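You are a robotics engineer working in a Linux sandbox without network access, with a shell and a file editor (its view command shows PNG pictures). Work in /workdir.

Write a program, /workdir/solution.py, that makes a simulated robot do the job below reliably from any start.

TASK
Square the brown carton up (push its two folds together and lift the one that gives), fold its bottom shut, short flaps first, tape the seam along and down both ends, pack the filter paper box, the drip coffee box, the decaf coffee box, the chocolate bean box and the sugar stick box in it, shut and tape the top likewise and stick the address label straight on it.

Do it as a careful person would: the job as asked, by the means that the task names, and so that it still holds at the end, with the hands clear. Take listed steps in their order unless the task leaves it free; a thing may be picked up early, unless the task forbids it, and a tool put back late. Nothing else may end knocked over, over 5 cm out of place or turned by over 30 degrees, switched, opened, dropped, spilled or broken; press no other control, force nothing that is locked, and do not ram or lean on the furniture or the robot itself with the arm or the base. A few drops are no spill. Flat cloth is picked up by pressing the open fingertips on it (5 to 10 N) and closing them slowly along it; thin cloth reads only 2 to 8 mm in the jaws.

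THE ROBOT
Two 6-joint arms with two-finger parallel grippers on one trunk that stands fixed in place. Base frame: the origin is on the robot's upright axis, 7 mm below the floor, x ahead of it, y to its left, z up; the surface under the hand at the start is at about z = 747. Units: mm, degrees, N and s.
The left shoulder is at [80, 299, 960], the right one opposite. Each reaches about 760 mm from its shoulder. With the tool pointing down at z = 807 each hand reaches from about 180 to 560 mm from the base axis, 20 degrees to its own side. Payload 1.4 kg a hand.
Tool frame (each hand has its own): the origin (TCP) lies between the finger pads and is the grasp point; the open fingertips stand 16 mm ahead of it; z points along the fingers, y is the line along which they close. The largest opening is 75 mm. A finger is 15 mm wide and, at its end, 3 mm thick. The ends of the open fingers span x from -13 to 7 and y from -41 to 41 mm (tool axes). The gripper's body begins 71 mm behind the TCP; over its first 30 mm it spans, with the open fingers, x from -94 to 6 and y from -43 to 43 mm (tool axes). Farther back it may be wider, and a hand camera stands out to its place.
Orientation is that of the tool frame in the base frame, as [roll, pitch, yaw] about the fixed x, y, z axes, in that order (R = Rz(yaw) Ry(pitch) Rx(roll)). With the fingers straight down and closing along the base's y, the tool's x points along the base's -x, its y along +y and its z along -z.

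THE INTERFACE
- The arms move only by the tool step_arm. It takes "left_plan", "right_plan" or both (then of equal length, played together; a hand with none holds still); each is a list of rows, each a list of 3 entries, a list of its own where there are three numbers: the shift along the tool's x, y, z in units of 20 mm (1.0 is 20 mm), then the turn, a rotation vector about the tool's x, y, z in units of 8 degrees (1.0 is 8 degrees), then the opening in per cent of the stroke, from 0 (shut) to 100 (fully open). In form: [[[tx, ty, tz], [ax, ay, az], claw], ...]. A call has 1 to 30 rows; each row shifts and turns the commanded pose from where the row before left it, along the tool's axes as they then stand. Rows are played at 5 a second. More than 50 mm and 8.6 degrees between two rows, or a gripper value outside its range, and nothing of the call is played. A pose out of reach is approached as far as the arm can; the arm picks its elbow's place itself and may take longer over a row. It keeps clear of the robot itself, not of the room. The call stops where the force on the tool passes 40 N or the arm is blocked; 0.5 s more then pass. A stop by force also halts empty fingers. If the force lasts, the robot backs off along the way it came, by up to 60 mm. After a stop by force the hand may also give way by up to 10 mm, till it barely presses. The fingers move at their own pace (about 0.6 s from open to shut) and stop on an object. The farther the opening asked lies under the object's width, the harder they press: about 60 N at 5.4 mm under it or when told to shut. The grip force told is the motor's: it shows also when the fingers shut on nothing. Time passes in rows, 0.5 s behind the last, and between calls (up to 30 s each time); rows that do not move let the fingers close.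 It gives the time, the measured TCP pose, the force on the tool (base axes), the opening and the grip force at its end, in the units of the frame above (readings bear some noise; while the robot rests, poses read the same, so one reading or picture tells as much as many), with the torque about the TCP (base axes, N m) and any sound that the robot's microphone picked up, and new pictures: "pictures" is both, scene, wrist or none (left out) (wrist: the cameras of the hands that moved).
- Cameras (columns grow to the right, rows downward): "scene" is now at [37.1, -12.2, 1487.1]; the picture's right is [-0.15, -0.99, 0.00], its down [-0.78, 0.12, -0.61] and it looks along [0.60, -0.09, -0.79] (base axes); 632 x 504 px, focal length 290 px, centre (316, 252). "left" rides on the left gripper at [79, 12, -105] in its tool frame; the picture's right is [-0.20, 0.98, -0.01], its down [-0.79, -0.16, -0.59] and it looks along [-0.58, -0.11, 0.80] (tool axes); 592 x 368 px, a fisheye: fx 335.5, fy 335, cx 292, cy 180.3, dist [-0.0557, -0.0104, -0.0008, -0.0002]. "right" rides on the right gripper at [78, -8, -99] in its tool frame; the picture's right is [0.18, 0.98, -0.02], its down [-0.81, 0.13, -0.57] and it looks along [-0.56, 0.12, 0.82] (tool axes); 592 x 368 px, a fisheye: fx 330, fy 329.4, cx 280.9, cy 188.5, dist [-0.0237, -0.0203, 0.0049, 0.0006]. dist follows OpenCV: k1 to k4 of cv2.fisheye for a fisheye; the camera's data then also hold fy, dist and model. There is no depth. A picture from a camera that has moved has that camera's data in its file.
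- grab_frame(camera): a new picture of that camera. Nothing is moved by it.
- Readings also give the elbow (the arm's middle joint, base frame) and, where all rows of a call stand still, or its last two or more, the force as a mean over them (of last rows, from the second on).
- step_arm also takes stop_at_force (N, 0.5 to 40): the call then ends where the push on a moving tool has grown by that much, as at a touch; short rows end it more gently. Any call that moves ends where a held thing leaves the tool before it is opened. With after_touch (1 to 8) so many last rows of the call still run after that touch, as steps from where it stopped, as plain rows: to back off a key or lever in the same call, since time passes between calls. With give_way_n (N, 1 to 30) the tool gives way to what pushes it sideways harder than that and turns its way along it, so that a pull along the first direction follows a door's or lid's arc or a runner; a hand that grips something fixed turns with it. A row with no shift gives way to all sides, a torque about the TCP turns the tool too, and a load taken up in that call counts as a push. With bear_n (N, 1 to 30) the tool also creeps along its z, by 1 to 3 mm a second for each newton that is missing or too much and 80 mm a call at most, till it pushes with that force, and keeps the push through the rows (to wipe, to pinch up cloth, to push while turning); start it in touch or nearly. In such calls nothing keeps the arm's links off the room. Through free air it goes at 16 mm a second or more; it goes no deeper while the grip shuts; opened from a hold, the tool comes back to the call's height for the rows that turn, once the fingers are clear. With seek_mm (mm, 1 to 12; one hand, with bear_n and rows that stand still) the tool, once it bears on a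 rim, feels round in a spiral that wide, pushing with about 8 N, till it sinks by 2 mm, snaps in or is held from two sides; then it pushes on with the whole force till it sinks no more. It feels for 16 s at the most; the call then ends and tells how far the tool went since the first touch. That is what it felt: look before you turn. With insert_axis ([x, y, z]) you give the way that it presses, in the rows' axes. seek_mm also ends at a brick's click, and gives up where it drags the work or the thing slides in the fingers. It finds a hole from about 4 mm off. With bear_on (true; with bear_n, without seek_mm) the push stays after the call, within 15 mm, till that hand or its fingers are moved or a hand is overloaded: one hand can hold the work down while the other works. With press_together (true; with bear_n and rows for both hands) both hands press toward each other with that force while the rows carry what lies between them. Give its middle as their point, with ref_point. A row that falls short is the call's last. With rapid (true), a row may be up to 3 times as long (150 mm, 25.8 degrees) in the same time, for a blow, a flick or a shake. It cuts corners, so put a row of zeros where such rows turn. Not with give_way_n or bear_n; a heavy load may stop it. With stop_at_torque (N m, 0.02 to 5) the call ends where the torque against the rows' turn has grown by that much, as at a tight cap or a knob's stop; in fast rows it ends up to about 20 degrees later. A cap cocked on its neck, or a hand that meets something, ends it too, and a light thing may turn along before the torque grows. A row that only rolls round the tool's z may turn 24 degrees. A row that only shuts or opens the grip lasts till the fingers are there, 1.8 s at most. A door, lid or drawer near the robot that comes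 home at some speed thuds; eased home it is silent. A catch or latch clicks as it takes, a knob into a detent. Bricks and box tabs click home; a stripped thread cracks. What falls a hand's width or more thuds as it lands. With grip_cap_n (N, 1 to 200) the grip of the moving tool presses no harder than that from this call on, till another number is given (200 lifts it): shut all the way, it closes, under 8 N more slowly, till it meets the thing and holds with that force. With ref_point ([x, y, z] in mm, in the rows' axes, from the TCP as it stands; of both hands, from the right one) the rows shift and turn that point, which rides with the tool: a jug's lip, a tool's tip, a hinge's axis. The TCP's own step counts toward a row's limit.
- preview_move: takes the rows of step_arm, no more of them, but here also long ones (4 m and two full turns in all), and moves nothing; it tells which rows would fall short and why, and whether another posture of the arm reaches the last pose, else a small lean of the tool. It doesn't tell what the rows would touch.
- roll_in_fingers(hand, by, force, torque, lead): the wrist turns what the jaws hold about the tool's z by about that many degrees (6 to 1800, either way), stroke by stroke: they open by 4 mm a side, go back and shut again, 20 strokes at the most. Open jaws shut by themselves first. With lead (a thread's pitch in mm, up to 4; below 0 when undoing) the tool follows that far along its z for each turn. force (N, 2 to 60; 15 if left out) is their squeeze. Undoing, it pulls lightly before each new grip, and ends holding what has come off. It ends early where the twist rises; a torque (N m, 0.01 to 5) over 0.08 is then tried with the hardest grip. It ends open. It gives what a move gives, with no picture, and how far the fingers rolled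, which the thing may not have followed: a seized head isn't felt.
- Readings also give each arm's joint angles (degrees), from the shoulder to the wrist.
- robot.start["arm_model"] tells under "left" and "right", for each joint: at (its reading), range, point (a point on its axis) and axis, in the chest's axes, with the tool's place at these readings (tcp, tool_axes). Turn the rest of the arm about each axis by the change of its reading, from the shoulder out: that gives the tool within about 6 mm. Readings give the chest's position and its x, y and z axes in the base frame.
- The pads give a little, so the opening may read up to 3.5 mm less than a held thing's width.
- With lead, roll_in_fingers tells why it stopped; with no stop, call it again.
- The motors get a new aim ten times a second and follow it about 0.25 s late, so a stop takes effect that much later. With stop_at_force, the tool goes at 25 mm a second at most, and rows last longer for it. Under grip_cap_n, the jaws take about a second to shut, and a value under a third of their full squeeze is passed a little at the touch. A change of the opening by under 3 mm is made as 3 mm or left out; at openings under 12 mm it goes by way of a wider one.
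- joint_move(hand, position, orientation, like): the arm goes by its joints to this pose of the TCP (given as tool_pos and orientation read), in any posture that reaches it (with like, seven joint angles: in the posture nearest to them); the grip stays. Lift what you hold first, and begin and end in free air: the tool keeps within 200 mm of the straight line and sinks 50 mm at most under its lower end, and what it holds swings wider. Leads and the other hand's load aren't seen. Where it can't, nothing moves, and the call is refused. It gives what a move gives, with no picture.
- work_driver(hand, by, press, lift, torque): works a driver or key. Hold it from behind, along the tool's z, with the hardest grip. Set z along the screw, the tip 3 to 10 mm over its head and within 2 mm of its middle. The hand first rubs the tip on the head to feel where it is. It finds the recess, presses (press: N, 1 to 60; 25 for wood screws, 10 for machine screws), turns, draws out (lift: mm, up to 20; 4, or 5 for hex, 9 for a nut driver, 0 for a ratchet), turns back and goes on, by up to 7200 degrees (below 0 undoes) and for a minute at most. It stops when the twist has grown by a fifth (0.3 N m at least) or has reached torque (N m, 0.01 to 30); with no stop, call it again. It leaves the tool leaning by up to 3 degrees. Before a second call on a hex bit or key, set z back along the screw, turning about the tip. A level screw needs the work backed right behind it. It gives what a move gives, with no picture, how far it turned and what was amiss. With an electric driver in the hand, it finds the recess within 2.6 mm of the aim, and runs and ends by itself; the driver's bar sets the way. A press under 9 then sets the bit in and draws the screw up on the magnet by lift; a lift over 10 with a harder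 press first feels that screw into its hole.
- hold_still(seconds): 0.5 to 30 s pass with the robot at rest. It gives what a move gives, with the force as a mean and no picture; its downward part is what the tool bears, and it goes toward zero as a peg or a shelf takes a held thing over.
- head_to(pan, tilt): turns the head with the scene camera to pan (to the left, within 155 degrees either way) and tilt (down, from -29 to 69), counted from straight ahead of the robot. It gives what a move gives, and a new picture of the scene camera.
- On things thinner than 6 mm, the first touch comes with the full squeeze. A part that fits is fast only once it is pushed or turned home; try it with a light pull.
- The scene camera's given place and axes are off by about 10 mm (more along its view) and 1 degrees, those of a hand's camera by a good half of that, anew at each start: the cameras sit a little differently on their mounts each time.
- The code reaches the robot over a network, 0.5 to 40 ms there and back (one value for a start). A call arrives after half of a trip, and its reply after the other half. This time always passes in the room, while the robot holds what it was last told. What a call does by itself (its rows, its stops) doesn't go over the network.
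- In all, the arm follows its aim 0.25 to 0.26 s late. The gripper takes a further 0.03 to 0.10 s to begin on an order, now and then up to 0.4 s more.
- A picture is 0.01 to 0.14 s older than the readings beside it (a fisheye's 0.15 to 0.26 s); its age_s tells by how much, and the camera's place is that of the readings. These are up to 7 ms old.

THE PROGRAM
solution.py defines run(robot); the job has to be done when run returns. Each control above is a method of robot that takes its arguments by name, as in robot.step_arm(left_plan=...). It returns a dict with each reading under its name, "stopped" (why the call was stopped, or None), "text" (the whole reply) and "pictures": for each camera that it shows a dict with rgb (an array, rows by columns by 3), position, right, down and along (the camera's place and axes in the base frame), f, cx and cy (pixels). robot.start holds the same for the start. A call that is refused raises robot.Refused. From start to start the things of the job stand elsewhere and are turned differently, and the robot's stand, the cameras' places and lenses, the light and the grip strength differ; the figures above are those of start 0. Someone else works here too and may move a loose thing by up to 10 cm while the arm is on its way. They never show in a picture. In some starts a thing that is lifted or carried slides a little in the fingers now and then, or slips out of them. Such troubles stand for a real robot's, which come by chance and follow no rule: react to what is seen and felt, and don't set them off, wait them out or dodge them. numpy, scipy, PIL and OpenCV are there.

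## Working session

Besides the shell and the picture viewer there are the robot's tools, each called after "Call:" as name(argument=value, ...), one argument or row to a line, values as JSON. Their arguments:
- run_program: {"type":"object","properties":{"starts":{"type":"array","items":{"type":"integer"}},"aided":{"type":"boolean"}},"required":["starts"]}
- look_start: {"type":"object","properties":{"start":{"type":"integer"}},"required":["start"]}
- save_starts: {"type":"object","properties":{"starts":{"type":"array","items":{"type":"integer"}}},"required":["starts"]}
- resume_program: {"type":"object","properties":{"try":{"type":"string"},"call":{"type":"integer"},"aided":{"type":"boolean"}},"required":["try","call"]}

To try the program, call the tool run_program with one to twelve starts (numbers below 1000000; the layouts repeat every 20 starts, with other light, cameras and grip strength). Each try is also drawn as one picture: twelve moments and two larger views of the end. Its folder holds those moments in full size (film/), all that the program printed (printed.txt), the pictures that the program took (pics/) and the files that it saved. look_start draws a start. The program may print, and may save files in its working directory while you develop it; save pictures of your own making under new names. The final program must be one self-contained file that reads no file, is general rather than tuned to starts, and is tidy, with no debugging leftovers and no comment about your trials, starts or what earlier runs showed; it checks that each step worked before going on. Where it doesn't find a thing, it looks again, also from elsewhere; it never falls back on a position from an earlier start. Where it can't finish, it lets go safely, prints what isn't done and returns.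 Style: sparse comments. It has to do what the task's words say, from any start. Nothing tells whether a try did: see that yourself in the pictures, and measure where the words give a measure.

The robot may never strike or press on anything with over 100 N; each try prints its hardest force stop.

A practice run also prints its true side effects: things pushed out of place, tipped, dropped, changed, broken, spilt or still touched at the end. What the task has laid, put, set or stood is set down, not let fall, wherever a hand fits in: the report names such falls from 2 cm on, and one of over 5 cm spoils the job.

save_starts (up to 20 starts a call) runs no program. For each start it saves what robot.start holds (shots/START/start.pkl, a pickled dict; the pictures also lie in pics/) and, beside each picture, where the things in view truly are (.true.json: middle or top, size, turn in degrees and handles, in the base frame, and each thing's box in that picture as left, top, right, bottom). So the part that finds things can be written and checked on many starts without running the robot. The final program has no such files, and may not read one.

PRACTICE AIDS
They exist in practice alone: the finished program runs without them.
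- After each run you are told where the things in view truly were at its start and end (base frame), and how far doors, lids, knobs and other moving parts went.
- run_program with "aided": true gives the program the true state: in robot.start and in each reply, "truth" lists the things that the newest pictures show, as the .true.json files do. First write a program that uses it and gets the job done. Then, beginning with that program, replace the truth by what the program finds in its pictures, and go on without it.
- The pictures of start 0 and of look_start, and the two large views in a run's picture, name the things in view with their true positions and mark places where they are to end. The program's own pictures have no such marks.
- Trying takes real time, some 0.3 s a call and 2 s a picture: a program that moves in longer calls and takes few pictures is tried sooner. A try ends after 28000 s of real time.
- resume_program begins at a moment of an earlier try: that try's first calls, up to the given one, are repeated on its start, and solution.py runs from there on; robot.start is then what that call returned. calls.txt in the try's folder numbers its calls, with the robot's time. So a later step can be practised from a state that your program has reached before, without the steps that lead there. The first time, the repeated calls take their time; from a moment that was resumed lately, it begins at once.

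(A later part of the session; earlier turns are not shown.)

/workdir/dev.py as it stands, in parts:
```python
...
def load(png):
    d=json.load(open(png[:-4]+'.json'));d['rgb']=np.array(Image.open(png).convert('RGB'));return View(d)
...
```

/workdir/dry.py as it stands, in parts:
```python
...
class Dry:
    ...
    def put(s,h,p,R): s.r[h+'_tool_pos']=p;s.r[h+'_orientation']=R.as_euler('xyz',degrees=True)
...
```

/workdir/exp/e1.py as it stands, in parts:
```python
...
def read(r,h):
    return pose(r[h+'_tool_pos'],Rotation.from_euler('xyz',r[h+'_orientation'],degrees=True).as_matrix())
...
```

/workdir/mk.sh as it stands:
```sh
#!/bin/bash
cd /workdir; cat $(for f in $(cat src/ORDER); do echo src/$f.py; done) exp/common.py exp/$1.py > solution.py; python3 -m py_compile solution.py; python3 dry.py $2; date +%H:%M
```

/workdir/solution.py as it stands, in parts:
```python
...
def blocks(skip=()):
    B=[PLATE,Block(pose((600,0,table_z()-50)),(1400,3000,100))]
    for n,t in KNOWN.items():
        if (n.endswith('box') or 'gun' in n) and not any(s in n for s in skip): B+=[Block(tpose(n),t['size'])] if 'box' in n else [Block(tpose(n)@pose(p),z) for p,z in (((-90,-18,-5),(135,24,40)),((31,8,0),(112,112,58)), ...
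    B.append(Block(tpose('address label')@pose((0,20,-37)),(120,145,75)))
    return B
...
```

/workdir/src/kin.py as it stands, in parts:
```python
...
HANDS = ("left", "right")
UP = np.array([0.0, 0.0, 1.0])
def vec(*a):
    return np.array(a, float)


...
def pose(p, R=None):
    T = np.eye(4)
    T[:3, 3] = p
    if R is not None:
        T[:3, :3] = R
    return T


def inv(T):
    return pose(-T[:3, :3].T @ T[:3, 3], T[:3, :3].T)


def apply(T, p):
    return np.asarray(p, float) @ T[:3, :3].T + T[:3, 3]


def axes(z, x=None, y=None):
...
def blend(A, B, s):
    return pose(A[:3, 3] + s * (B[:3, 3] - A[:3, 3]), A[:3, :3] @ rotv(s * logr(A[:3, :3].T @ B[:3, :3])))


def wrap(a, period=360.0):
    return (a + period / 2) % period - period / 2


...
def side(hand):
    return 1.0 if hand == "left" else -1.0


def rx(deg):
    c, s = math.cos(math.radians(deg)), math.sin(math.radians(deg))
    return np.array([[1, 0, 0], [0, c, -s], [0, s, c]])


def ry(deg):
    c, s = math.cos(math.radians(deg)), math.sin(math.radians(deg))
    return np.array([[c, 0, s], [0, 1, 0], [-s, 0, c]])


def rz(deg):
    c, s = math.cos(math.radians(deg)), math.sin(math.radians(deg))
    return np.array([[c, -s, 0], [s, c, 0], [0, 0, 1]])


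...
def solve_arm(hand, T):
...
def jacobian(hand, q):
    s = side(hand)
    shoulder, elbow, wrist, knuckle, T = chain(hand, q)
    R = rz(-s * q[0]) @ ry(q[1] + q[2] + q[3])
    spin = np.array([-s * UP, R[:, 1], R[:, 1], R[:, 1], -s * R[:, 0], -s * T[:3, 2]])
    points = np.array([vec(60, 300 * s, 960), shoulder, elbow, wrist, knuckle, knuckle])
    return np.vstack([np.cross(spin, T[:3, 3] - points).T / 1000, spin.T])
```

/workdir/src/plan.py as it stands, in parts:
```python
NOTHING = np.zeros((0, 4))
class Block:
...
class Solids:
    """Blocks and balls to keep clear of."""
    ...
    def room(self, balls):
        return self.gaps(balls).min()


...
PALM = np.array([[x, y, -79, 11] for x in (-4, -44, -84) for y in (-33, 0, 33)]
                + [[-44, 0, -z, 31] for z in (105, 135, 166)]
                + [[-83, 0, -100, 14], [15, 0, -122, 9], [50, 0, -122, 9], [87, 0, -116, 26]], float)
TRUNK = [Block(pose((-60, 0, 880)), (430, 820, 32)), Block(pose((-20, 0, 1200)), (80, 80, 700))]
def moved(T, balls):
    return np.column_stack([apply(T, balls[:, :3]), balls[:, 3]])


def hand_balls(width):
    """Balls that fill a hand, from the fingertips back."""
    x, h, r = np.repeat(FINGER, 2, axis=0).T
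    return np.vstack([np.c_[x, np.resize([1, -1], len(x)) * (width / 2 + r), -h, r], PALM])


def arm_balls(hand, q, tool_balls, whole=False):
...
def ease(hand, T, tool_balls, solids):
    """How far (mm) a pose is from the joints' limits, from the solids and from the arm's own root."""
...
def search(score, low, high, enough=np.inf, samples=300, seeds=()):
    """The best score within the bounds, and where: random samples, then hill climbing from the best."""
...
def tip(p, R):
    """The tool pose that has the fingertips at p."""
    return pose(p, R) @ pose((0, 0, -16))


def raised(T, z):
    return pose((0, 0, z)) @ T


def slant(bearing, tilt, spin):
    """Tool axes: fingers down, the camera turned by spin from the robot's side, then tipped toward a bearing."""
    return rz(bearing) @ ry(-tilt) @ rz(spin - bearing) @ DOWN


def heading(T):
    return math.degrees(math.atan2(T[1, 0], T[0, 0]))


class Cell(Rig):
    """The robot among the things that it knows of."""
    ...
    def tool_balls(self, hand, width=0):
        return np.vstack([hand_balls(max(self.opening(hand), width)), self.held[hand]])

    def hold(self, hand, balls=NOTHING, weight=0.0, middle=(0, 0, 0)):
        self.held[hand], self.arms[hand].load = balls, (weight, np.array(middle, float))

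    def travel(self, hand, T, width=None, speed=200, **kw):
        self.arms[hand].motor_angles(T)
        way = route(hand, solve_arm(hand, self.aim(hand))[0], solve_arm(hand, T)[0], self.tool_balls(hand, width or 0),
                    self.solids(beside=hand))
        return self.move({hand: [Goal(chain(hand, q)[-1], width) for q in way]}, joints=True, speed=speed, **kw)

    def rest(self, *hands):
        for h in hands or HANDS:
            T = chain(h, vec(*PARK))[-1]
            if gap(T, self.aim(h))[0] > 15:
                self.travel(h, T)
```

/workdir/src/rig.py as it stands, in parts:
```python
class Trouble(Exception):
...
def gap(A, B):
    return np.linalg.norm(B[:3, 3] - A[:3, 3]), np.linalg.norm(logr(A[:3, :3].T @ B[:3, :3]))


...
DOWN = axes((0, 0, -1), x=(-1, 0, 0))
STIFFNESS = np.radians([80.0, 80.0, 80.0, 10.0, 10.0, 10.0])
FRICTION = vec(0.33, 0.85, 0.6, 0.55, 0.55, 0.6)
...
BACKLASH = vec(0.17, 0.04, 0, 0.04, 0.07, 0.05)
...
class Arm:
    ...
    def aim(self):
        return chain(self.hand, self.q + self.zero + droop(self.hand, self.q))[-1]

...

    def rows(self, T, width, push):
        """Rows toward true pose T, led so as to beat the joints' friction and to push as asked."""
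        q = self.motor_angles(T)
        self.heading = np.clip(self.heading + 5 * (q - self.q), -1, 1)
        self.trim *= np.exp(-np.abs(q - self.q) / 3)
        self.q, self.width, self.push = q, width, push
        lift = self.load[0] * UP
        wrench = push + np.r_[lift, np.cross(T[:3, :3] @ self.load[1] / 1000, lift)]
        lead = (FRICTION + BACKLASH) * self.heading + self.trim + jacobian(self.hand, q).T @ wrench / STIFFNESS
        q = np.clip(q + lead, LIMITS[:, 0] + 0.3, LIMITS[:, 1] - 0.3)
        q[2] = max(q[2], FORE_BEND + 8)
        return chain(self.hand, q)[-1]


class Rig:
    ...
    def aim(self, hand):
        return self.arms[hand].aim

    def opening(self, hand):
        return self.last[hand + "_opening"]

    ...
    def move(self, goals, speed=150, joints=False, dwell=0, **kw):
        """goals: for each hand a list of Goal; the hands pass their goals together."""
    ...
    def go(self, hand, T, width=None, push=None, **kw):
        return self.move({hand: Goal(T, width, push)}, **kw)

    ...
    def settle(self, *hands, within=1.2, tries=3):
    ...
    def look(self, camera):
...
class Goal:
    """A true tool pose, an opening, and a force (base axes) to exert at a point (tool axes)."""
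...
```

```bash
cd /workdir && rm src/hug.py && echo "kin cam rig calib plan things move tape" > src/ORDER && cat > src/things.py <<'E'


LONG, WIDE, HIGH, FLAP, BOARD = 227.0, 157.0, 101.0, 76.0, 3.5


class Carton:
    """The squared carton. place: on the table under its middle, y along it; turns: quarter rolls about y."""

    def __init__(self, place, turns=0, taped=0):
        self.place, self.turns, self.taped = place, turns, taped
        self.rise = FLAP

    @property
    def ends(self):
        """How far it reaches along its own axis, at the bottom and at the top."""
        bottom = BOARD if self.taped else self.rise
        return -HIGH / 2 - bottom, HIGH / 2 + (self.rise if self.taped else FLAP)

    @property
    def body(self):
        height = (WIDE / 2, HIGH / 2 + FLAP, WIDE / 2, HIGH / 2 + BOARD)[self.turns]
        return self.place @ pose((0, 0, height), ry(90 * self.turns + 90))

    @property
    def rim(self):
        return pose(self.body[:3, 3] + (0, 0, HIGH / 2 + 1), self.place[:3, :3])

    @property
    def block(self):
        low, high = self.ends
        return Block(self.body @ pose((0, 0, (low + high) / 2)), (WIDE + 2, LONG + 6, high - low))

    def at(self, place, turns=0):
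        other = copy.copy(self)
        other.place, other.turns = place, self.turns + turns
        return other


ROLLER, ROLLER_RADIUS = vec(140, -47, 0), 12.0
GUN_WEIGHT, GUN_MIDDLE = 4.6, vec(18, -3, -5)
GUN_BALLS = np.array([[x, -18, 0, 18] for x in range(-140, -20, 25)]
                     + [[31 + 35 * math.cos(a), 12 + 35 * math.sin(a), 0, 32] for a in np.arange(0, 6.28, 0.8)]
                     + [[110, -30, 0, 28], [140, -47, 15, 14], [140, -47, -15, 14]], float)


def gun_blocks(G):
    parts = ((-90, -18, -5), (135, 24, 40)), ((31, 8, 0), (112, 112, 58)), ((115, -35, 0), (80, 50, 58))
    return [Block(G @ pose(middle), size) for middle, size in parts]
E
cat > src/move.py <<'E'


def spot(cell, x, y, yaw=0):
    return pose((x, y, cell.table), rz(yaw))


def together(cell, stages, **kw):
    return cell.move({h: [stage[h] for stage in stages] for h in HANDS}, **kw)


def set_carton(cell, carton):
    cell.carton, cell.blocks["carton"] = carton, [carton.block]


def slide_path(cell, goal):
    """Places on the way to goal: the fingertips skid across the walls, so the carton only turns or goes endways."""
    carton, start = cell.carton, cell.carton.place
    shift = goal[:3, 3] - start[:3, 3]
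    balls = moved(inv(start), carton.block.balls(25))
    balls, solids = balls[balls[:, 2] < 45], cell.solids("carton", "table")

    def places(v):
        bend = start[:3, 3] + rz(v[0]) @ vec(0, v[1], 0)
        end = bend + rz(v[2])[:, 1] * np.dot(goal[:3, 3] - bend, rz(v[2])[:, 1])
        return [start, pose(start[:3, 3], rz(v[0])), pose(bend, rz(v[0])), pose(bend, rz(v[2])), pose(end, rz(v[2])),
                pose(end, goal[:3, :3])]

    def score(v):
        way = places(v)
        cost = sum(np.dot(gap(A, B), (0.05, 0.15)) for A, B in zip(way, way[1:])) + max(gap(way[-1], goal)[0] - 3, 0)
        between = np.vstack([moved(blend(A, B, s), balls) for A, B in zip(way, way[1:]) for s in (0.5, 1)])
        stray = abs(way[2][1, 3] - 70) - max(90, abs(start[1, 3] - 70))
        return -cost - 4 * max(tight - solids.room(between), 0) - 2 * max(stray, 0)

    tight = min(10, solids.room(moved(start, balls)), solids.room(moved(goal, balls)))
    straight = np.clip(wrap(math.degrees(math.atan2(shift[1], shift[0])) - 90, 180), -30, 30)
    seeds = [(straight, 0, straight), (heading(start), 0, heading(goal))]
    return places(search(score, (-30, -200, -30), (30, 200, 30), samples=60, seeds=seeds)[1])


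def slide_grip(cell, hand, path):
    s, height = side(hand), 100 if cell.carton.turns == 1 else 80
    balls, solids = hand_balls(68), cell.solids("carton")
    own = Solids([cell.carton.at(np.eye(4)).block])

    def grip(v):
        R = ry(-v[1]) @ axes(rx(-s * abs(v[0])) @ -UP, x=(0, v[0], 0))
        return tip((0, s * (LONG / 2 + 2), height), R)

    def score(v):
        H = grip(v)
        poses = [C @ H for C in path] + [C @ pose((0, 25 * s, 0)) @ H for C in (path[0], path[-1])]
        return min([5 * own.room(moved(H, balls[18:]))] + [ease(hand, T, balls, solids) for T in poses])

    value, v = search(score, (-80, -10), (80, 30), enough=35, samples=40)
    if value < 2:
        raise Trouble("the %s hand cannot get at the carton's end" % hand)
    return grip(v)


def slide_carton(cell, goal, force=3):
    path = slide_path(cell, goal)
    grips = {h: slide_grip(cell, h, path) for h in HANDS}

    def stage(C, off=0, push=0):
        return {h: Goal(C @ pose((0, off * side(h), 0)) @ grips[h], 68, -push * side(h) * C[:3, 1]) for h in HANDS}

    for h in HANDS:
        cell.travel(h, stage(path[0], 25)[h].T, 68)
    fine = [blend(A, B, s) for A, B in zip(path, path[1:]) for s in np.linspace(0, 1, 2 + int(gap(A, B)[1] / 5))[1:]]
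    together(cell, [stage(path[0]), stage(path[0], 0, force)] + [stage(C, 0, force) for C in fine], speed=50, dwell=2)
    together(cell, [stage(path[-1]), stage(path[-1], 25)], speed=50)
    set_carton(cell, cell.carton.at(path[-1]))


def roll_path(cell, before, after, steps):
    """Poses of the carton's body on a quarter roll, just clear of the table."""
    corners = np.array([[x, 0, z] for x in (-WIDE / 2, WIDE / 2) for z in before.ends])
    way = [blend(before.body, after.body, s) for s in np.linspace(0, 1, steps + 1)]
    return [before.body] + [raised(T, cell.table + 14 - apply(T, corners)[:, 2].min()) for T in way] + [after.body]


def hug_way(hand, path, spin, most):
    """Tool poses that keep the open fingertips on an end wall, level enough not to skid."""
    flat = axes((0, -side(hand), 0), x=UP) @ rz(spin)
    free = vec(WIDE / 2 - 20, 0, HIGH / 2 - 14) - np.abs(flat[:, 1]) * 27
    touch = vec(0, side(hand) * LONG / 2, 0) + np.clip(path[0][2, :3] + path[-1][2, :3], -1, 1) * np.minimum(free, 30)
    corner = vec(7 if most < 0 else -3, 0, 16)
    way = []
    for K in path:
        R = K[:3, :3] @ flat
        rise = -R[2, 0] * np.sign(most)
        tilt = min(abs(most), math.degrees(math.asin(0.23 / max(rise, -2.5 * rise, 0.23))))
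        way.append(pose(apply(K, touch), R @ ry(math.copysign(tilt, most))) @ pose(-corner))
    return way


def hug_grip(cell, hand, before, after):
    path, balls, solids = roll_path(cell, before, after, 4), hand_balls(50), cell.solids("carton")

    def score(v):
        way = hug_way(hand, path, *v)
        value = 45 - np.abs(np.diff([solve_arm(hand, T)[0] for T in way], axis=0)).max() / 2
        for T in [way[0] @ pose((0, 0, -18)), way[-1] @ pose((0, 0, -18))] + way:
            value = min(value, ease(hand, T, balls, solids))
            if value < -110:
                break
        return value

    return search(score, (0, -35), (360, 24), enough=25, samples=120)


def roll_carton(cell, place, force=6):
    before, after = cell.carton, cell.carton.at(place, 1)
    path = roll_path(cell, before, after, 12)
    ways = {}
    for h in HANDS:
        value, v = hug_grip(cell, h, before, after)
        note('hug', h, round(value), v)
        if value < 2:
            raise Trouble("the %s hand cannot roll the carton here" % h)
        ways[h] = hug_way(h, path, *v)

    def stage(i, off=0, push=0):
        return {h: Goal(ways[h][i] @ pose((0, 0, -off)), 50, -push * side(h) * path[i][:3, 1]) for h in HANDS}

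    for h in HANDS:
        cell.travel(h, stage(0, 18)[h].T, 50)
    together(cell, [stage(0), stage(0, 0, force)], speed=40, dwell=2)
    together(cell, [stage(i, 0, force) for i in range(1, len(path))], speed=60, dwell=3)
    together(cell, [stage(-1), stage(-1, 18)], speed=40)
    set_carton(cell, after)
E
cat > src/tape.py <<'E'


GUN_GRIPS = {"right": pose((-47, -18, 0), ry(-15) @ DOWN), "left": pose((-74, -18, 0), ry(-7))}
MEETING = pose((350, -20, 1170), rz(-3) @ ry(15) @ rx(82))


def hold_gun(cell, hand, grip):
    cell.gun_grip = grip
    cell.hold(hand, moved(inv(grip), GUN_BALLS), GUN_WEIGHT, apply(inv(grip), GUN_MIDDLE))


def grip_gun(cell, hand):
    cell.settle(hand)
    cell.grip(hand, 0, grip_cap_n=200)
    if not 17 < cell.opening(hand) < 27:
        cell.grip(hand, 45)
        raise Trouble("the %s hand missed the tape gun's handle" % hand)


def pick_gun(cell):
    T = find_gun(cell) @ GUN_GRIPS["right"]
    cell.travel("right", raised(T, 60), 45)
    cell.go("right", T, speed=60)
    grip_gun(cell, "right")
    hold_gun(cell, "right", GUN_GRIPS["right"])
    del cell.blocks["gun"]
    cell.go("right", raised(T, 100), speed=60)


def pass_gun(cell, giver, taker):
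    cell.travel(taker, MEETING @ GUN_GRIPS[taker] @ pose((0, 0, -110)), 45)
    cell.travel(giver, MEETING @ cell.gun_grip, speed=120)
    cell.settle(giver)
    G = see_held_gun(cell, giver)
    cell.go(taker, G @ GUN_GRIPS[taker] @ pose((0, 0, -45)), speed=100)
    cell.go(taker, G @ GUN_GRIPS[taker], speed=40)
    grip_gun(cell, taker)
    cell.hold(giver)
    hold_gun(cell, taker, GUN_GRIPS[taker])
    cell.move({h: cell.aim(h) for h in HANDS}, dwell=1)
    cell.grip(giver, 45)
    cell.go(giver, pose(-80 * side(giver) * G[:3, 2]) @ cell.aim(giver), speed=60)
    hold_gun(cell, taker, inv(see_held_gun(cell, taker)) @ cell.at(taker))
    cell.rest(giver)


def return_gun(cell):
    T = cell.gun_home @ cell.gun_grip
    cell.travel("right", raised(T, 90), speed=120)
    cell.go("right", raised(T, 12), speed=60)
    cell.settle("right")
    cell.move({"right": [T, Goal(T, push=-5 * UP, at=cell.arms["right"].load[1])]}, speed=30, dwell=2)
    cell.hold("right")
    cell.go("right", T)
    cell.grip("right", 45)
    cell.blocks["gun"] = gun_blocks(cell.gun_home)
    cell.go("right", raised(T, 70), speed=80)


class Roller:
    """Leads the tape gun's roller over the carton; s runs along the seam from its middle, z up from the lid."""

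    def __init__(self, cell):
        self.cell, self.seam = cell, cell.carton.rim @ pose((0, 0, 0), rz(-90))
        self.nose = apply(inv(cell.gun_grip), ROLLER)
        self.drag = np.zeros(3)

    def tool(self, s, z, lean):
        return self.seam @ pose((s, 0, z), ry(lean) @ axes((0, 1, 0), x=-UP)) @ pose(-ROLLER) @ self.cell.gun_grip

    def goal(self, s, z, lean, push):
        return Goal(self.tool(s, z, lean), push=self.seam[:3, :3] @ push, at=self.nose)

    def lead(self, s, z, lean, press=(0, 0, 0), within=4):
        """Presses as asked; in the other directions it adds pull till the roller has got there."""
        free, T = np.equal(press, 0), self.tool(s, z, lean)
        self.drag[~free] = 0
        J = jacobian("left", solve_arm("left", T)[0])
        J = self.seam[:3, :3].T @ (J[:3] + np.cross(J[3:].T, T[:3, :3] @ self.nose / 1000).T)
        give = (1000 * J / np.degrees(STIFFNESS) @ J.T)[np.ix_(free, free)]
        for _ in range(6):
            self.cell.move({"left": self.goal(s, z, lean, press + self.drag)}, speed=40, dwell=1)
            error = vec(s, 0, z) - apply(inv(self.seam) @ self.cell.at("left"), self.nose)
            note((s, z), -error.round(), self.drag.round(1))
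            if np.abs(error[free]).max() < within:
                break
            self.drag[free] += np.clip(0.7 * np.linalg.solve(give, error[free]), -1.2, 1.2)
        if np.abs(error).max() > within + 14:
            raise Trouble("the tape gun's roller has lost its way on the carton")


def steadying_hold(cell, roller):
    """The gun's lean at the last wall, and where the right fingertips can bear on the lid across the left arm."""
    end, balls, options = LONG / 2 + ROLLER_RADIUS, cell.tool_balls("left"), []
    for lean in range(55, 96, 5):
        goals = [roller.goal(end + ds, z, lean, (f, 0, 0)) for ds, z, f in ((5, 14, 0), (0, -14, -4), (3, -48, -4))]
        value = min(ease("left", g.T, balls, cell.solids("carton")) for g in goals)
        if value > 8:
            postures = [q for g in goals for q in (solve_arm("left", g.T)[0], cell.arms["left"].strained(g))]
            swept = np.vstack([arm_balls("left", q, balls[24:], whole=True) for q in postures])
            options.append((lean, 1.5 * value, Solids([], swept)))
    if not options:
        raise Trouble("the tape gun cannot reach the carton's far end")
    rim, fist = cell.carton.rim, hand_balls(0)
    lid = Solids([Block(raised(rim, -50), (WIDE, LONG, 100))])

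    def plan(v):
        return options[min(int(v[0]), len(options) - 1)], rim @ tip((v[1], v[2], 0), slant(*v[3:]))

    def score(v):
        (_, value, swept), T = plan(v)
        q, margin = solve_arm("right", T)
        if margin < 0:
            return margin - 100
        strained = cell.arms["right"].strained(Goal(T, push=-8 * UP))
        return min(value, 4 * margin, 6 * lid.room(moved(T, fist[16:])),
                   swept.room(arm_balls("right", q, fist, whole=True)) - 10,
                   swept.room(arm_balls("right", strained, PALM, whole=True)))

    value, v = search(score, (0, -60, -80, -40, 0, -180), (len(options), 60, 90, 140, 70, 180), 40, 600)
    note('steady', round(value), plan(v)[0][0], v)
    if value < 8:
        raise Trouble("the right hand cannot steady the carton")
    return plan(v)[0][0], plan(v)[1]


def hold_lid(cell, y, z, width, force=0):
    return Goal(cell.carton.rim @ tip((0, y, z), axes(rx(50) @ -UP, x=(0, -1, 0))), width, -force * UP)


def run_tape(cell):
    roller, end, top = Roller(cell), LONG / 2 + ROLLER_RADIUS, ROLLER_RADIUS
    lean, steady = steadying_hold(cell, roller)
    cell.travel("left", roller.tool(-end - 35, -45, 5), speed=120)
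    cell.travel("right", hold_lid(cell, -40, 70, 70).T, 70)
    cell.move({"right": [hold_lid(cell, -40, *a) for a in ((40, 70), (25, 60, 8), (15, 50, 11), (3, 40, 18))]},
              speed=30, dwell=3)
    cell.carton.rise = BOARD
    set_carton(cell, cell.carton)
    cell.heard.clear()
    roller.lead(-end - 5, -45, 5)
    for z in (-45, -28, -10):
        roller.lead(-end, z, 5, (4, 0, 0), 6)
    roller.lead(-end - 2, -5, 10, within=10)
    roller.lead(-end - 1, top + 6, 20)
    roller.lead(-end + 17, top + 6, 25)
    for s in (-end + 17, -85, -60):
        roller.lead(s, top, 28, (0, 0, -6), 8)
    cell.move({"right": [hold_lid(cell, -40, 3, 40), hold_lid(cell, -70, 50, 40)]}, speed=50)
    cell.rest("right")
    for s, share in ((0, 0.3), (55, 0.65), (85, 1), (end - 21, 1)):
        roller.lead(s, top, 28 + share * (lean - 28), (0, 0, -5.5), 10 if s < 90 else 5)
    cell.travel("right", raised(steady, 20), 0, speed=120)
    cell.move({"right": [steady, Goal(steady, push=-8 * UP)]}, speed=30, dwell=2)
    roller.lead(end - 14, top + 2, lean, within=10)
    roller.lead(end + 5, top + 2, lean)
    roller.lead(end + 5, -10, lean)
    for z in (-10, -30, -48):
        roller.lead(end, z, lean, (-4, 0, 0), 6)
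    note(cell.heard); show(cell, 'wall'); cell.look('scene')
    roller.lead(end + 2, -48, lean, within=6)
    cell.move({"right": [steady, raised(steady, 20)]}, speed=50)
    cell.rest("right")
    for tilt in np.arange(lean - 10, 0, -10):
        roller.lead(end + 2, -48, tilt, within=10)
        note(tilt); cell.look('scene')
        if "snap" in cell.heard:
            break
    cell.go("left", roller.tool(end + 50, -20, tilt), speed=50)
E
python3 - <<'E'
s=open('/workdir/src/rig.py').read()
s=s.replace("""    def rows(self, T, width, push):""","""    def strain(self, q, T, push):
        lift = self.load[0] * UP
        return jacobian(self.hand, q).T @ (push + np.r_[lift, np.cross(T[:3, :3] @ self.load[1] / 1000, lift)]) / STIFFNESS

    def strained(self, goal):
        q = solve_arm(self.hand, goal.T)[0]
        return q + self.strain(q, goal.T, goal.push)

    def rows(self, T, width, push):""")
s=s.replace("""        lift = self.load[0] * UP
        wrench = push + np.r_[lift, np.cross(T[:3, :3] @ self.load[1] / 1000, lift)]
        lead = (FRICTION + BACKLASH) * self.heading + self.trim + jacobian(self.hand, q).T @ wrench / STIFFNESS
""","""        lead = (FRICTION + BACKLASH) * self.heading + self.trim + self.strain(q, T, push)
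""")
open('/workdir/src/rig.py','w').write(s)
E
cat > exp/common.py <<'E'

import os, sys, json, pickle, re, traceback
np.set_printoptions(precision=1,suppress=True,linewidth=200)
START=int(re.search(r'start(\d+)',os.getcwd()).group(1)) if 'start' in os.getcwd() else -1
DRY='DRY' in os.environ
LOG=open('log.txt','w')
def note(*a):
    print(*a,file=LOG,flush=True)
KNOWN={}
def truth(r):
    T={t['name']:t for t in r.get('truth',[])}
    KNOWN.update(T)
    return T
def cstate(r):
    T=truth(r);s=''
    if 'brown carton' in T: c=T['brown carton'];s+='C%s y%g t%g '%(np.array(c['centre']).astype(int),c['yaw'],c['tilt'])
    for n,t in sorted(T.items()):
        if 'now' in t and abs(t['now'])>2.5 and 'carton' in n and not n.endswith('t wall'): s+=''.join(w[0] for w in n.split()[2:])+'=%.0f '%t['now']
    return s
def show(R,tag,hands=HANDS):
    r=R.last
    s='%s t=%.0f '%(tag,r['time_s'])
    for h in ([hands] if isinstance(hands,str) else hands):
        s+='%s%s e%s F%s o%.0f '%(h[0],R.at(h)[:3,3].round().astype(int),(R.at(h)[:3,3]-R.aim(h)[:3,3]).round().astype(int),np.array(r[h+'_force']).round().astype(int),r[h+'_opening'])
    note(re.sub(r'\[ +','[',re.sub(r' +',' ',s)),cstate(R.call('grab_frame',camera='scene')))
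_call=Rig.call
NCALL=[0]
def call(self,name,**kw):
    r=_call(self,name,**kw);NCALL[0]+=1;truth(r)
    extra=[l for l in r['text'].split('\n') if l and not re.match(r'(time_s|left_|right_|chest|head pan|left joints|right joints|stops so|stopped)',l) and 'mean' not in l and 'picture' not in l.lower()]
    if (extra or r['stopped']) and name!='grab_frame': note('  !call',NCALL[0],(r['stopped'] or '')[:90],*[e.replace('approached as far as the arm can','')[:130] for e in extra])
    return r
Rig.call=call
def away(robot): robot.head_to(pan=150,tilt=-20)
def checkpoint(R,name,**extra):
    os.makedirs('/workdir/ck',exist_ok=True)
    import __main__
    d={k:v for k,v in R.__dict__.items() if k not in('robot','last')}
    def flat(o):
        if isinstance(o,dict): return {k:flat(v) for k,v in o.items()}
        if isinstance(o,list): return [flat(v) for v in o]
        if type(o).__name__ in globals() and hasattr(o,'__dict__'): return ('@',type(o).__name__,flat(o.__dict__))
        return o
    pickle.dump(dict(cell=flat(d),known=KNOWN,n=NCALL[0],start=START,extra=extra),open('/workdir/ck/%s%s.pkl'%(name,'_dry'*DRY),'wb'))
    note('CK',name,os.path.basename(os.getcwd()),'call',NCALL[0])
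def resumed(robot,name):
    global START
    d=pickle.load(open('/workdir/ck/%s.pkl'%name,'rb'))
    def back(o):
        if isinstance(o,dict): return {k:back(v) for k,v in o.items()}
        if isinstance(o,list): return [back(v) for v in o]
        if isinstance(o,tuple) and len(o)==3 and isinstance(o[0],str) and o[0]=='@':
            c=globals()[o[1]];x=c.__new__(c);x.__dict__.update(back(o[2]));return x
        return o
    R=Cell.__new__(Cell);R.robot=robot;R.last=robot.start;R.heard=[]
    KNOWN.update(d['known']);NCALL[0]=d['n'];START=d['start']
    if 'cell' in d: R.__dict__.update(back(d['cell']))
    else:
        R.head=d['head'];R.arms={h:back(('@','Arm',d['arms'][h])) for h in HANDS};R.held={h:NOTHING for h in HANDS};R.blocks={'trunk':TRUNK};true_world(R)
    if DRY:
        for h in HANDS: robot.put(h,R.arms[h].sent[:3,3],Rotation.from_matrix(R.arms[h].sent[:3,:3]));robot.r[h+'_opening']=R.arms[h].width
        R.last=dict(robot.r)
    return R,d['extra']
OFF=vec(-4,4,-4)
def tpose(n):
    t=KNOWN[n];return pose(np.array(t['centre'])+OFF,rz(t['yaw']))
def true_world(R):
    R.table=min(t['foot_top_z'][0] for n,t in KNOWN.items() if 'foot_top_z' in t and 'box' in n)+OFF[2]
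    R.blocks['table']=[Block(pose((600,0,R.table-50)),(1400,3000,100))]
    for n,t in KNOWN.items():
        if n.endswith('box'): R.blocks[n]=[Block(tpose(n),t['size'])]
    R.gun_home=tpose('red tape gun');R.blocks['gun']=gun_blocks(R.gun_home)
    R.blocks['feeder']=[Block(tpose('address label')@pose((0,20,-37)),(120,145,75))]
if 'find_gun' not in globals():
    def find_gun(R): R.look('scene');return tpose('red tape gun') if not DRY else R.gun_home
if 'see_held_gun' not in globals():
    def see_held_gun(R,h): R.look('scene');return R.at(h)@inv(R.gun_grip)
def true_carton(R):
    R.call('grab_frame',camera='scene')
    if DRY: return
    T=truth(R.call('grab_frame',camera='scene'));c=lambda n:np.array(T['brown carton'+n]['centre'])+OFF
    if 'brown carton back wall' in T and 'brown carton' in T: p=(c('')+c(' back wall'))/2
    else: note('no pair',[n[12:] for n in T if 'brown' in n]);return
    yaw=wrap(T['brown carton']['yaw']+90,180);P=spot(R,p[0],p[1],yaw);D=inv(R.carton.place)@P
    note('carton',p[:2],yaw,'off',D[:2,3],round(heading(D)));set_carton(R,R.carton.at(P))
if DRY:
    Rig.at=lambda s,h:s.aim(h)
    Rig.joints=lambda s,h:s.arms[h].q
    Rig.opening=lambda s,h:s.arms[h].width or 22*getattr(s,'dry_gun',1)
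E
cat > exp/e34.py <<'E'
def run(robot):
    R,x=resumed(robot,'fl3');R.call('head_to',pan=0,tilt=56)
    c=Carton(spot(R,430,5,-1),1);c.rise=52;set_carton(R,c)
    del R.blocks['drip coffee box']
    slide_carton(R,spot(R,450,135,-1));true_carton(R)
    R.rest('left');pick_gun(R);pass_gun(R,'right','left')
    checkpoint(R,'h1')
    run_tape(R)
    checkpoint(R,'h2')
    pass_gun(R,'left','right');return_gun(R);R.rest();true_carton(R)
    checkpoint(R,'h3')
    away(robot)
E
time ./mk.sh e34; grep -v "^(" /tmp/dry_start0/log.txt | cut -c1-150
```

```text
  File "/workdir/solution.py", line 981, in pass_gun
    cell.travel(taker, MEETING @ GUN_GRIPS[taker] @ pose((0, 0, -110)), 45)
    ~~~~~~~~~~~^^^^^^^^^^^^^^^^^^^^^^^^^^^^^^^^^^^^^^^^^^^^^^^^^^^^^^^^^^^^
  File "/workdir/solution.py", line 761, in travel
    self.arms[hand].motor_angles(T)
    ~~~~~~~~~~~~~~~~~~~~~~~~~~~~^^^
  File "/workdir/solution.py", line 233, in motor_angles
    raise Trouble("the %s hand cannot reach %s" % (self.hand, T[:3, 3].round()))
<run_path>.Trouble: the left hand cannot reach [ 289.   89. 1154.]

03:03
real	0m2.085s
user	0m2.172s
sys	0m0.062s
```

```bash
cd /workdir && sed -i 's/pose((0, 0, -110)), 45)/pose((0, 0, -75)), 45)/; s/pose(-80 \* side(giver)/pose(-70 * side(giver)/' src/tape.py; time ./mk.sh e34; grep -v "^(" /tmp/dry_start0/log.txt | cut -c1-150; cat > t3.py <<'E'
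from dev import *
for h in HANDS:
    for b in (0,75): q,m=solve_arm(h,MEETING@GUN_GRIPS[h]@pose((0,0,-b)));print(h,q.round(),round(m))
E
python3 t3.py
```

```text
(127.5, -48) [-0. -0.  0.] [0. 0. 0.]
25
(127.5, -48) [-0. -0.  0.] [0. 0. 0.]
15
(127.5, -48) [-0. -0.  0.] [0. 0. 0.]
5
CK h2 dry_start0 call 159
CK h3 dry_start0 call 179
CK h3 dry_start0 call 179
dry ok
03:03
CK h1 dry_start0 call 106
steady 35 95 [  8.3 -27.4 -39.6  20.5  34.9  24. ]
[]
wall t=119 l[441 -206 883] e[0 0 0] F[0 0 0] o0 r[410 93 934] e[0 0 0] F[0 -1 0] o0  
85
75
65
55
45
35
25
15
5
CK h2 dry_start0 call 159
CK h3 dry_start0 call 179
left [ 37. -19. 141. -51.  31. -60.] 29
left [ 20. -19. 149. -78.  16. -39.] 10
right [ 25. -18. 122.   3.  42.  90.] 28
right [ 10. -26. 121.  19.  28.  81.] 26
real	0m3.007s
user	0m3.128s
sys	0m0.071s
```

Call:
resume_program(
  try="038_start0",
  call=83,
  aided=true,
)

```text
start 0: the program crashed; ended at 364 s after 91 calls; force stops 0; side effects: mo gun is still touched; picture: runs/052_start0/film.png
truly, at the start (base frame, mm): brown carton middle [436.0, 54.0, 748.0], turned -94.0 degrees; filter paper box middle [618.0, 102.0, 761.0], turned 123.0 degrees; brown carton inside top [392.0, 57.0, 825.0], turned -94.0 degrees; drip coffee box middle [556.0, 224.0, 767.0], turned -10.0 degrees; decaf coffee box middle [620.0, 367.0, 767.0], turned 90.0 degrees; chocolate bean box middle [439.0, 298.0, 764.0], turned 178.0 degrees; sugar stick box middle [324.0, 360.0, 762.0], turned 8.0 degrees; address label middle [374.0, -428.0, 822.0], turned -94.0 degrees; brown carton back bottom flap middle [338.0, -90.0, 758.0], turned to 0.0 degrees (shut 90.0, open 0.0); brown carton front bottom flap middle [348.0, 60.0, 748.0],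 turned to 0.0 degrees (shut 90.0, open 0.0); brown carton back wall middle [427.0, -95.0, 758.0], turned to 178.0 degrees (shut 90.0, open 0.0); brown carton left bottom flap middle [354.0, 95.0, 755.0], turned to 0.0 degrees (shut 90.0, open 0.0); brown carton left wall middle [439.0, 89.0, 755.0], turned to 2.0 degrees (shut 90.0, open 0.0); brown carton back top flap middle [516.0, -101.0, 758.0], turned to 0.0 degrees (shut 90.0, open 0.0); brown carton front top flap middle [525.0, 49.0, 748.0], turned to 0.0 degrees (shut 90.0, open 0.0); brown carton left top flap middle [523.0, 84.0, 755.0], turned to 0.0 degrees (shut 90.0, open 0.0)
truly, at the end (base frame, mm): brown carton middle [384.0, 158.0, 873.0], turned -89.0 degrees; filter paper box middle [623.0, 99.0, 761.0], turned 122.0 degrees; brown carton inside top [461.0, 160.0, 918.0], turned -89.0 degrees; drip coffee box middle [565.0, 271.0, 767.0], turned -45.0 degrees; decaf coffee box middle [620.0, 367.0, 767.0], turned 90.0 degrees; chocolate bean box middle [439.0, 298.0, 764.0], turned 178.0 degrees; sugar stick box middle [324.0, 360.0, 762.0], turned 8.0 degrees; address label middle [374.0, -428.0, 822.0], turned -94.0 degrees; red tape gun middle [460.0, -27.0, 1049.0], turned 87.0 degrees; brown carton right bottom flap middle [464.0, 83.0, 918.0], turned to 92.7 degrees (shut 90.0, open 0.0); brown carton right wall middle [464.0, 45.0, 873.0], turned to 87.4 degrees (shut 90.0, open 0.0); brown carton back bottom flap middle [500.0, 154.0, 924.0], turned to 90.3 degrees (shut 90.0, open 0.0); brown carton front bottom flap middle [422.0, 159.0, 924.0], turned to 90.4 degrees (shut 90.0, open 0.0); brown carton back wall middle [538.0, 155.0, 873.0], turned to 92.6 degrees (shut 90.0,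 open 0.0); brown carton right top flap middle [464.0, 45.0, 788.0], turned to 0.4 degrees (shut 90.0, open 0.0); brown carton left bottom flap middle [458.0, 230.0, 918.0], turned to 93.1 degrees (shut 90.0, open 0.0)
truly, parts that move: brown carton back bottom flap turns from 90 (shut) to 0 (open) degrees: 0 at the start, 0 to 90.4 on the way, 90.3 at the end; brown carton front bottom flap turns from 90 (shut) to 0 (open) degrees: 0 at the start, 0 to 90.4 on the way, 90.4 at the end; brown carton back wall turns from 90 (shut) to 0 (open) degrees: 178 at the start, 92.6 to 178 on the way, 92.6 at the end; brown carton left bottom flap turns from 90 (shut) to 0 (open) degrees: 0 at the start, 0 to 94.2 on the way, 93.1 at the end; brown carton left wall turns from 90 (shut) to 0 (open) degrees: 2 at the start, 2 to 87.4 on the way, 87.4 at the end; brown carton back top flap turns from 90 (shut) to 0 (open) degrees: 0 at the start, -0.3 to 0 on the way, -0.3 at the end; brown carton front top flap turns from 90 (shut) to 0 (open) degrees: 0 at the start, 0 to 2 on the way, 0 at the end; brown carton left top flap turns from 90 (shut) to 0 (open) degrees: 0 at the start, 0 to 1.1 on the way, 1.1 at the end
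Traceback (most recent call last):
  File "solution.py", line 1218, in run
    pass_gun(R,'left','right');return_gun(R);R.rest();true_carton(R)
    ~~~~~~~~^^^^^^^^^^^^^^^^^^
  File "solution.py", line 981, in pass_gun
    cell.travel(taker, MEETING @ GUN_GRIPS[taker] @ pose((0, 0, -75)), 45)
    ~~~~~~~~~~~^^^^^^^^^^^^^^^^^^^^^^^^^^^^^^^^^^^^^^^^^^^^^^^^^^^^^^^^^^^
  File "solution.py", line 764, in travel
    return self.move({hand: [Goal(chain(hand, q)[-1], width) for q in way]}, joints=True, speed=speed, **kw)
           ~~~~~~~~~^^^^^^^^^^^^^^^^^^^^^^^^^^^^^^^^^^^^^^^^^^^^^^^^^^^^^^^^^^^^^^^^^^^^^^^^^^^^^^^^^^^^^^^^
  File "solution.py", line 353, in move
    return self.play(paths, **kw)
           ~~~~~~~~~^^^^^^^^^^^^^
  File "solution.py", line 309, in play
    raise Trouble(reply["stopped"] or "an arm fell short of its goal")
<run_path>.Trouble: an arm fell short of its goal
```

```bash
cd /workdir
./L 1 130
```

```text
runs/052_start0
carton [459.  131.5] 1.0 off [11.9 -3.7] 2
CK h1 052_start0 call 113
steady 36 90 [  7.6 -56.6 -32.9   2.8  31.2 -33.6]
(-130.5, -45) [-1.  1. -3.] [0. 0. 0.]
  !call 120  heard: rip
(-125.5, -45) [-3.  1. -2.] [0. 0. 0.]
  !call 121  heard: rip
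(-125.5, -28) [-3.  1.  0.] [0. 0. 0.]
  !call 122  heard: rip
(-125.5, -10) [-3.  2.  0.] [0. 0. 0.]
(-127.5, -5) [-4.  1. -1.] [0. 0. 0.]
(-126.5, 18.0) [ 1.  2. -1.] [0. 0. 0.]
(-108.5, 18.0) [ 1. -0. -2.] [0. 0. 0.]
  !call 126  heard: rip
(-108.5, 12.0) [1. 1. 2.] [0. 0. 0.]
  !call 127  heard: rip
(-85, 12.0) [-11.  -0.   2.] [0. 0. 0.]
(-85, 12.0) [-9. -0.  2.] [ 0.8 -0.6  0. ]
(-85, 12.0) [-4. -0.  2.] [ 1.5 -1.   0. ]
  !call 130  heard: rip
(-60, 12.0) [1. 0. 2.] [ 1.5 -1.   0. ]
  !call 133  heard: rip, rip
(0, 12.0) [3. 1. 1.] [ 1.5 -1.   0. ]
  !call 134  heard: rip, rip
(55, 12.0) [ 1. -3. -1.] [ 1.5 -1.   0. ]
  !call 135  heard: rip
(85, 12.0) [ 1. -4. -3.] [ 1.5 -1.   0. ]
  !call 136  heard: rip
(104.5, 12.0) [ 2. -3. -2.] [ 1.5 -1.   0. ]
(111.5, 14.0) [ 2. -2.  2.] [ 1.5 -1.   0. ]
(130.5, 14.0) [ 3. -2.  3.] [ 1.5 -1.   0. ]
(130.5, -10) [ 4. -3.  6.] [ 1.5 -1.   0. ]
(130.5, -10) [ 3. -2.  2.] [ 0.5 -0.4 -0.5]
(125.5, -10) [-6. -8. -6.] [ 0.  -0.4 -0.5]
(125.5, -10) [-6. -5. -4.] [ 0.   0.4 -0.1]
(125.5, -30) [-6. -3.  4.] [ 0.   0.4 -0.1]
(125.5, -48) [-5. -2.  4.] [ 0.   0.4 -0.1]
['rip', 'rip', 'rip', 'rip', 'rip', 'rip', 'rip', 'rip', 'rip', 'rip', 'rip', 'rip']
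wall t=330 l[466 -203 904] e[1 5 2] F[0 -2 -5] o22 r[394 99 934] e[0 2 -1] F[-1 -2 8] o0  C[387 132 873] y-88 t90 bbf=90 bw=93 fbf
(127.5, -48) [-1.  2.  2.] [ 0.   0.4 -0.1]
(127.5, -48) [-1.  5. -5.] [ 0.   0.4 -0.1]
80
(127.5, -48) [-0.  6. -5.] [ 0.   0.4 -0.1]
70
(127.5, -48) [ 1.  4. -5.] [ 0.   0.4 -0.1]
60
(127.5, -48) [ 1.  5. -4.] [ 0.   0.4 -0.1]
50
(127.5, -48) [ 2.  5. -4.] [ 0.   0.4 -0.1]
40
(127.5, -48) [ 2.  5. -3.] [ 0.   0.4 -0.1]
30
(127.5, -48) [8. 6. 2.] [ 0.   0.4 -0.1]
20
(127.5, -48) [14.  8. 10.] [ 0.   0.4 -0.1]
(127.5, -48) [14.  7. 10.] [-0.5 -0.6 -0.3]
(127.5, -48) [13.  7.  9.] [-0.9 -1.5 -0.6]
(127.5, -48) [-1.  2.  3.] [-1.3 -2.2 -0.8]
10
  !call 172  heard: snap
CK h2 052_start0 call 172
  !call 173  right hand out of reach, : row 28 (row 28: the arm would meet the other arm; short by 16.0 mm and 7.0 degrees)
```

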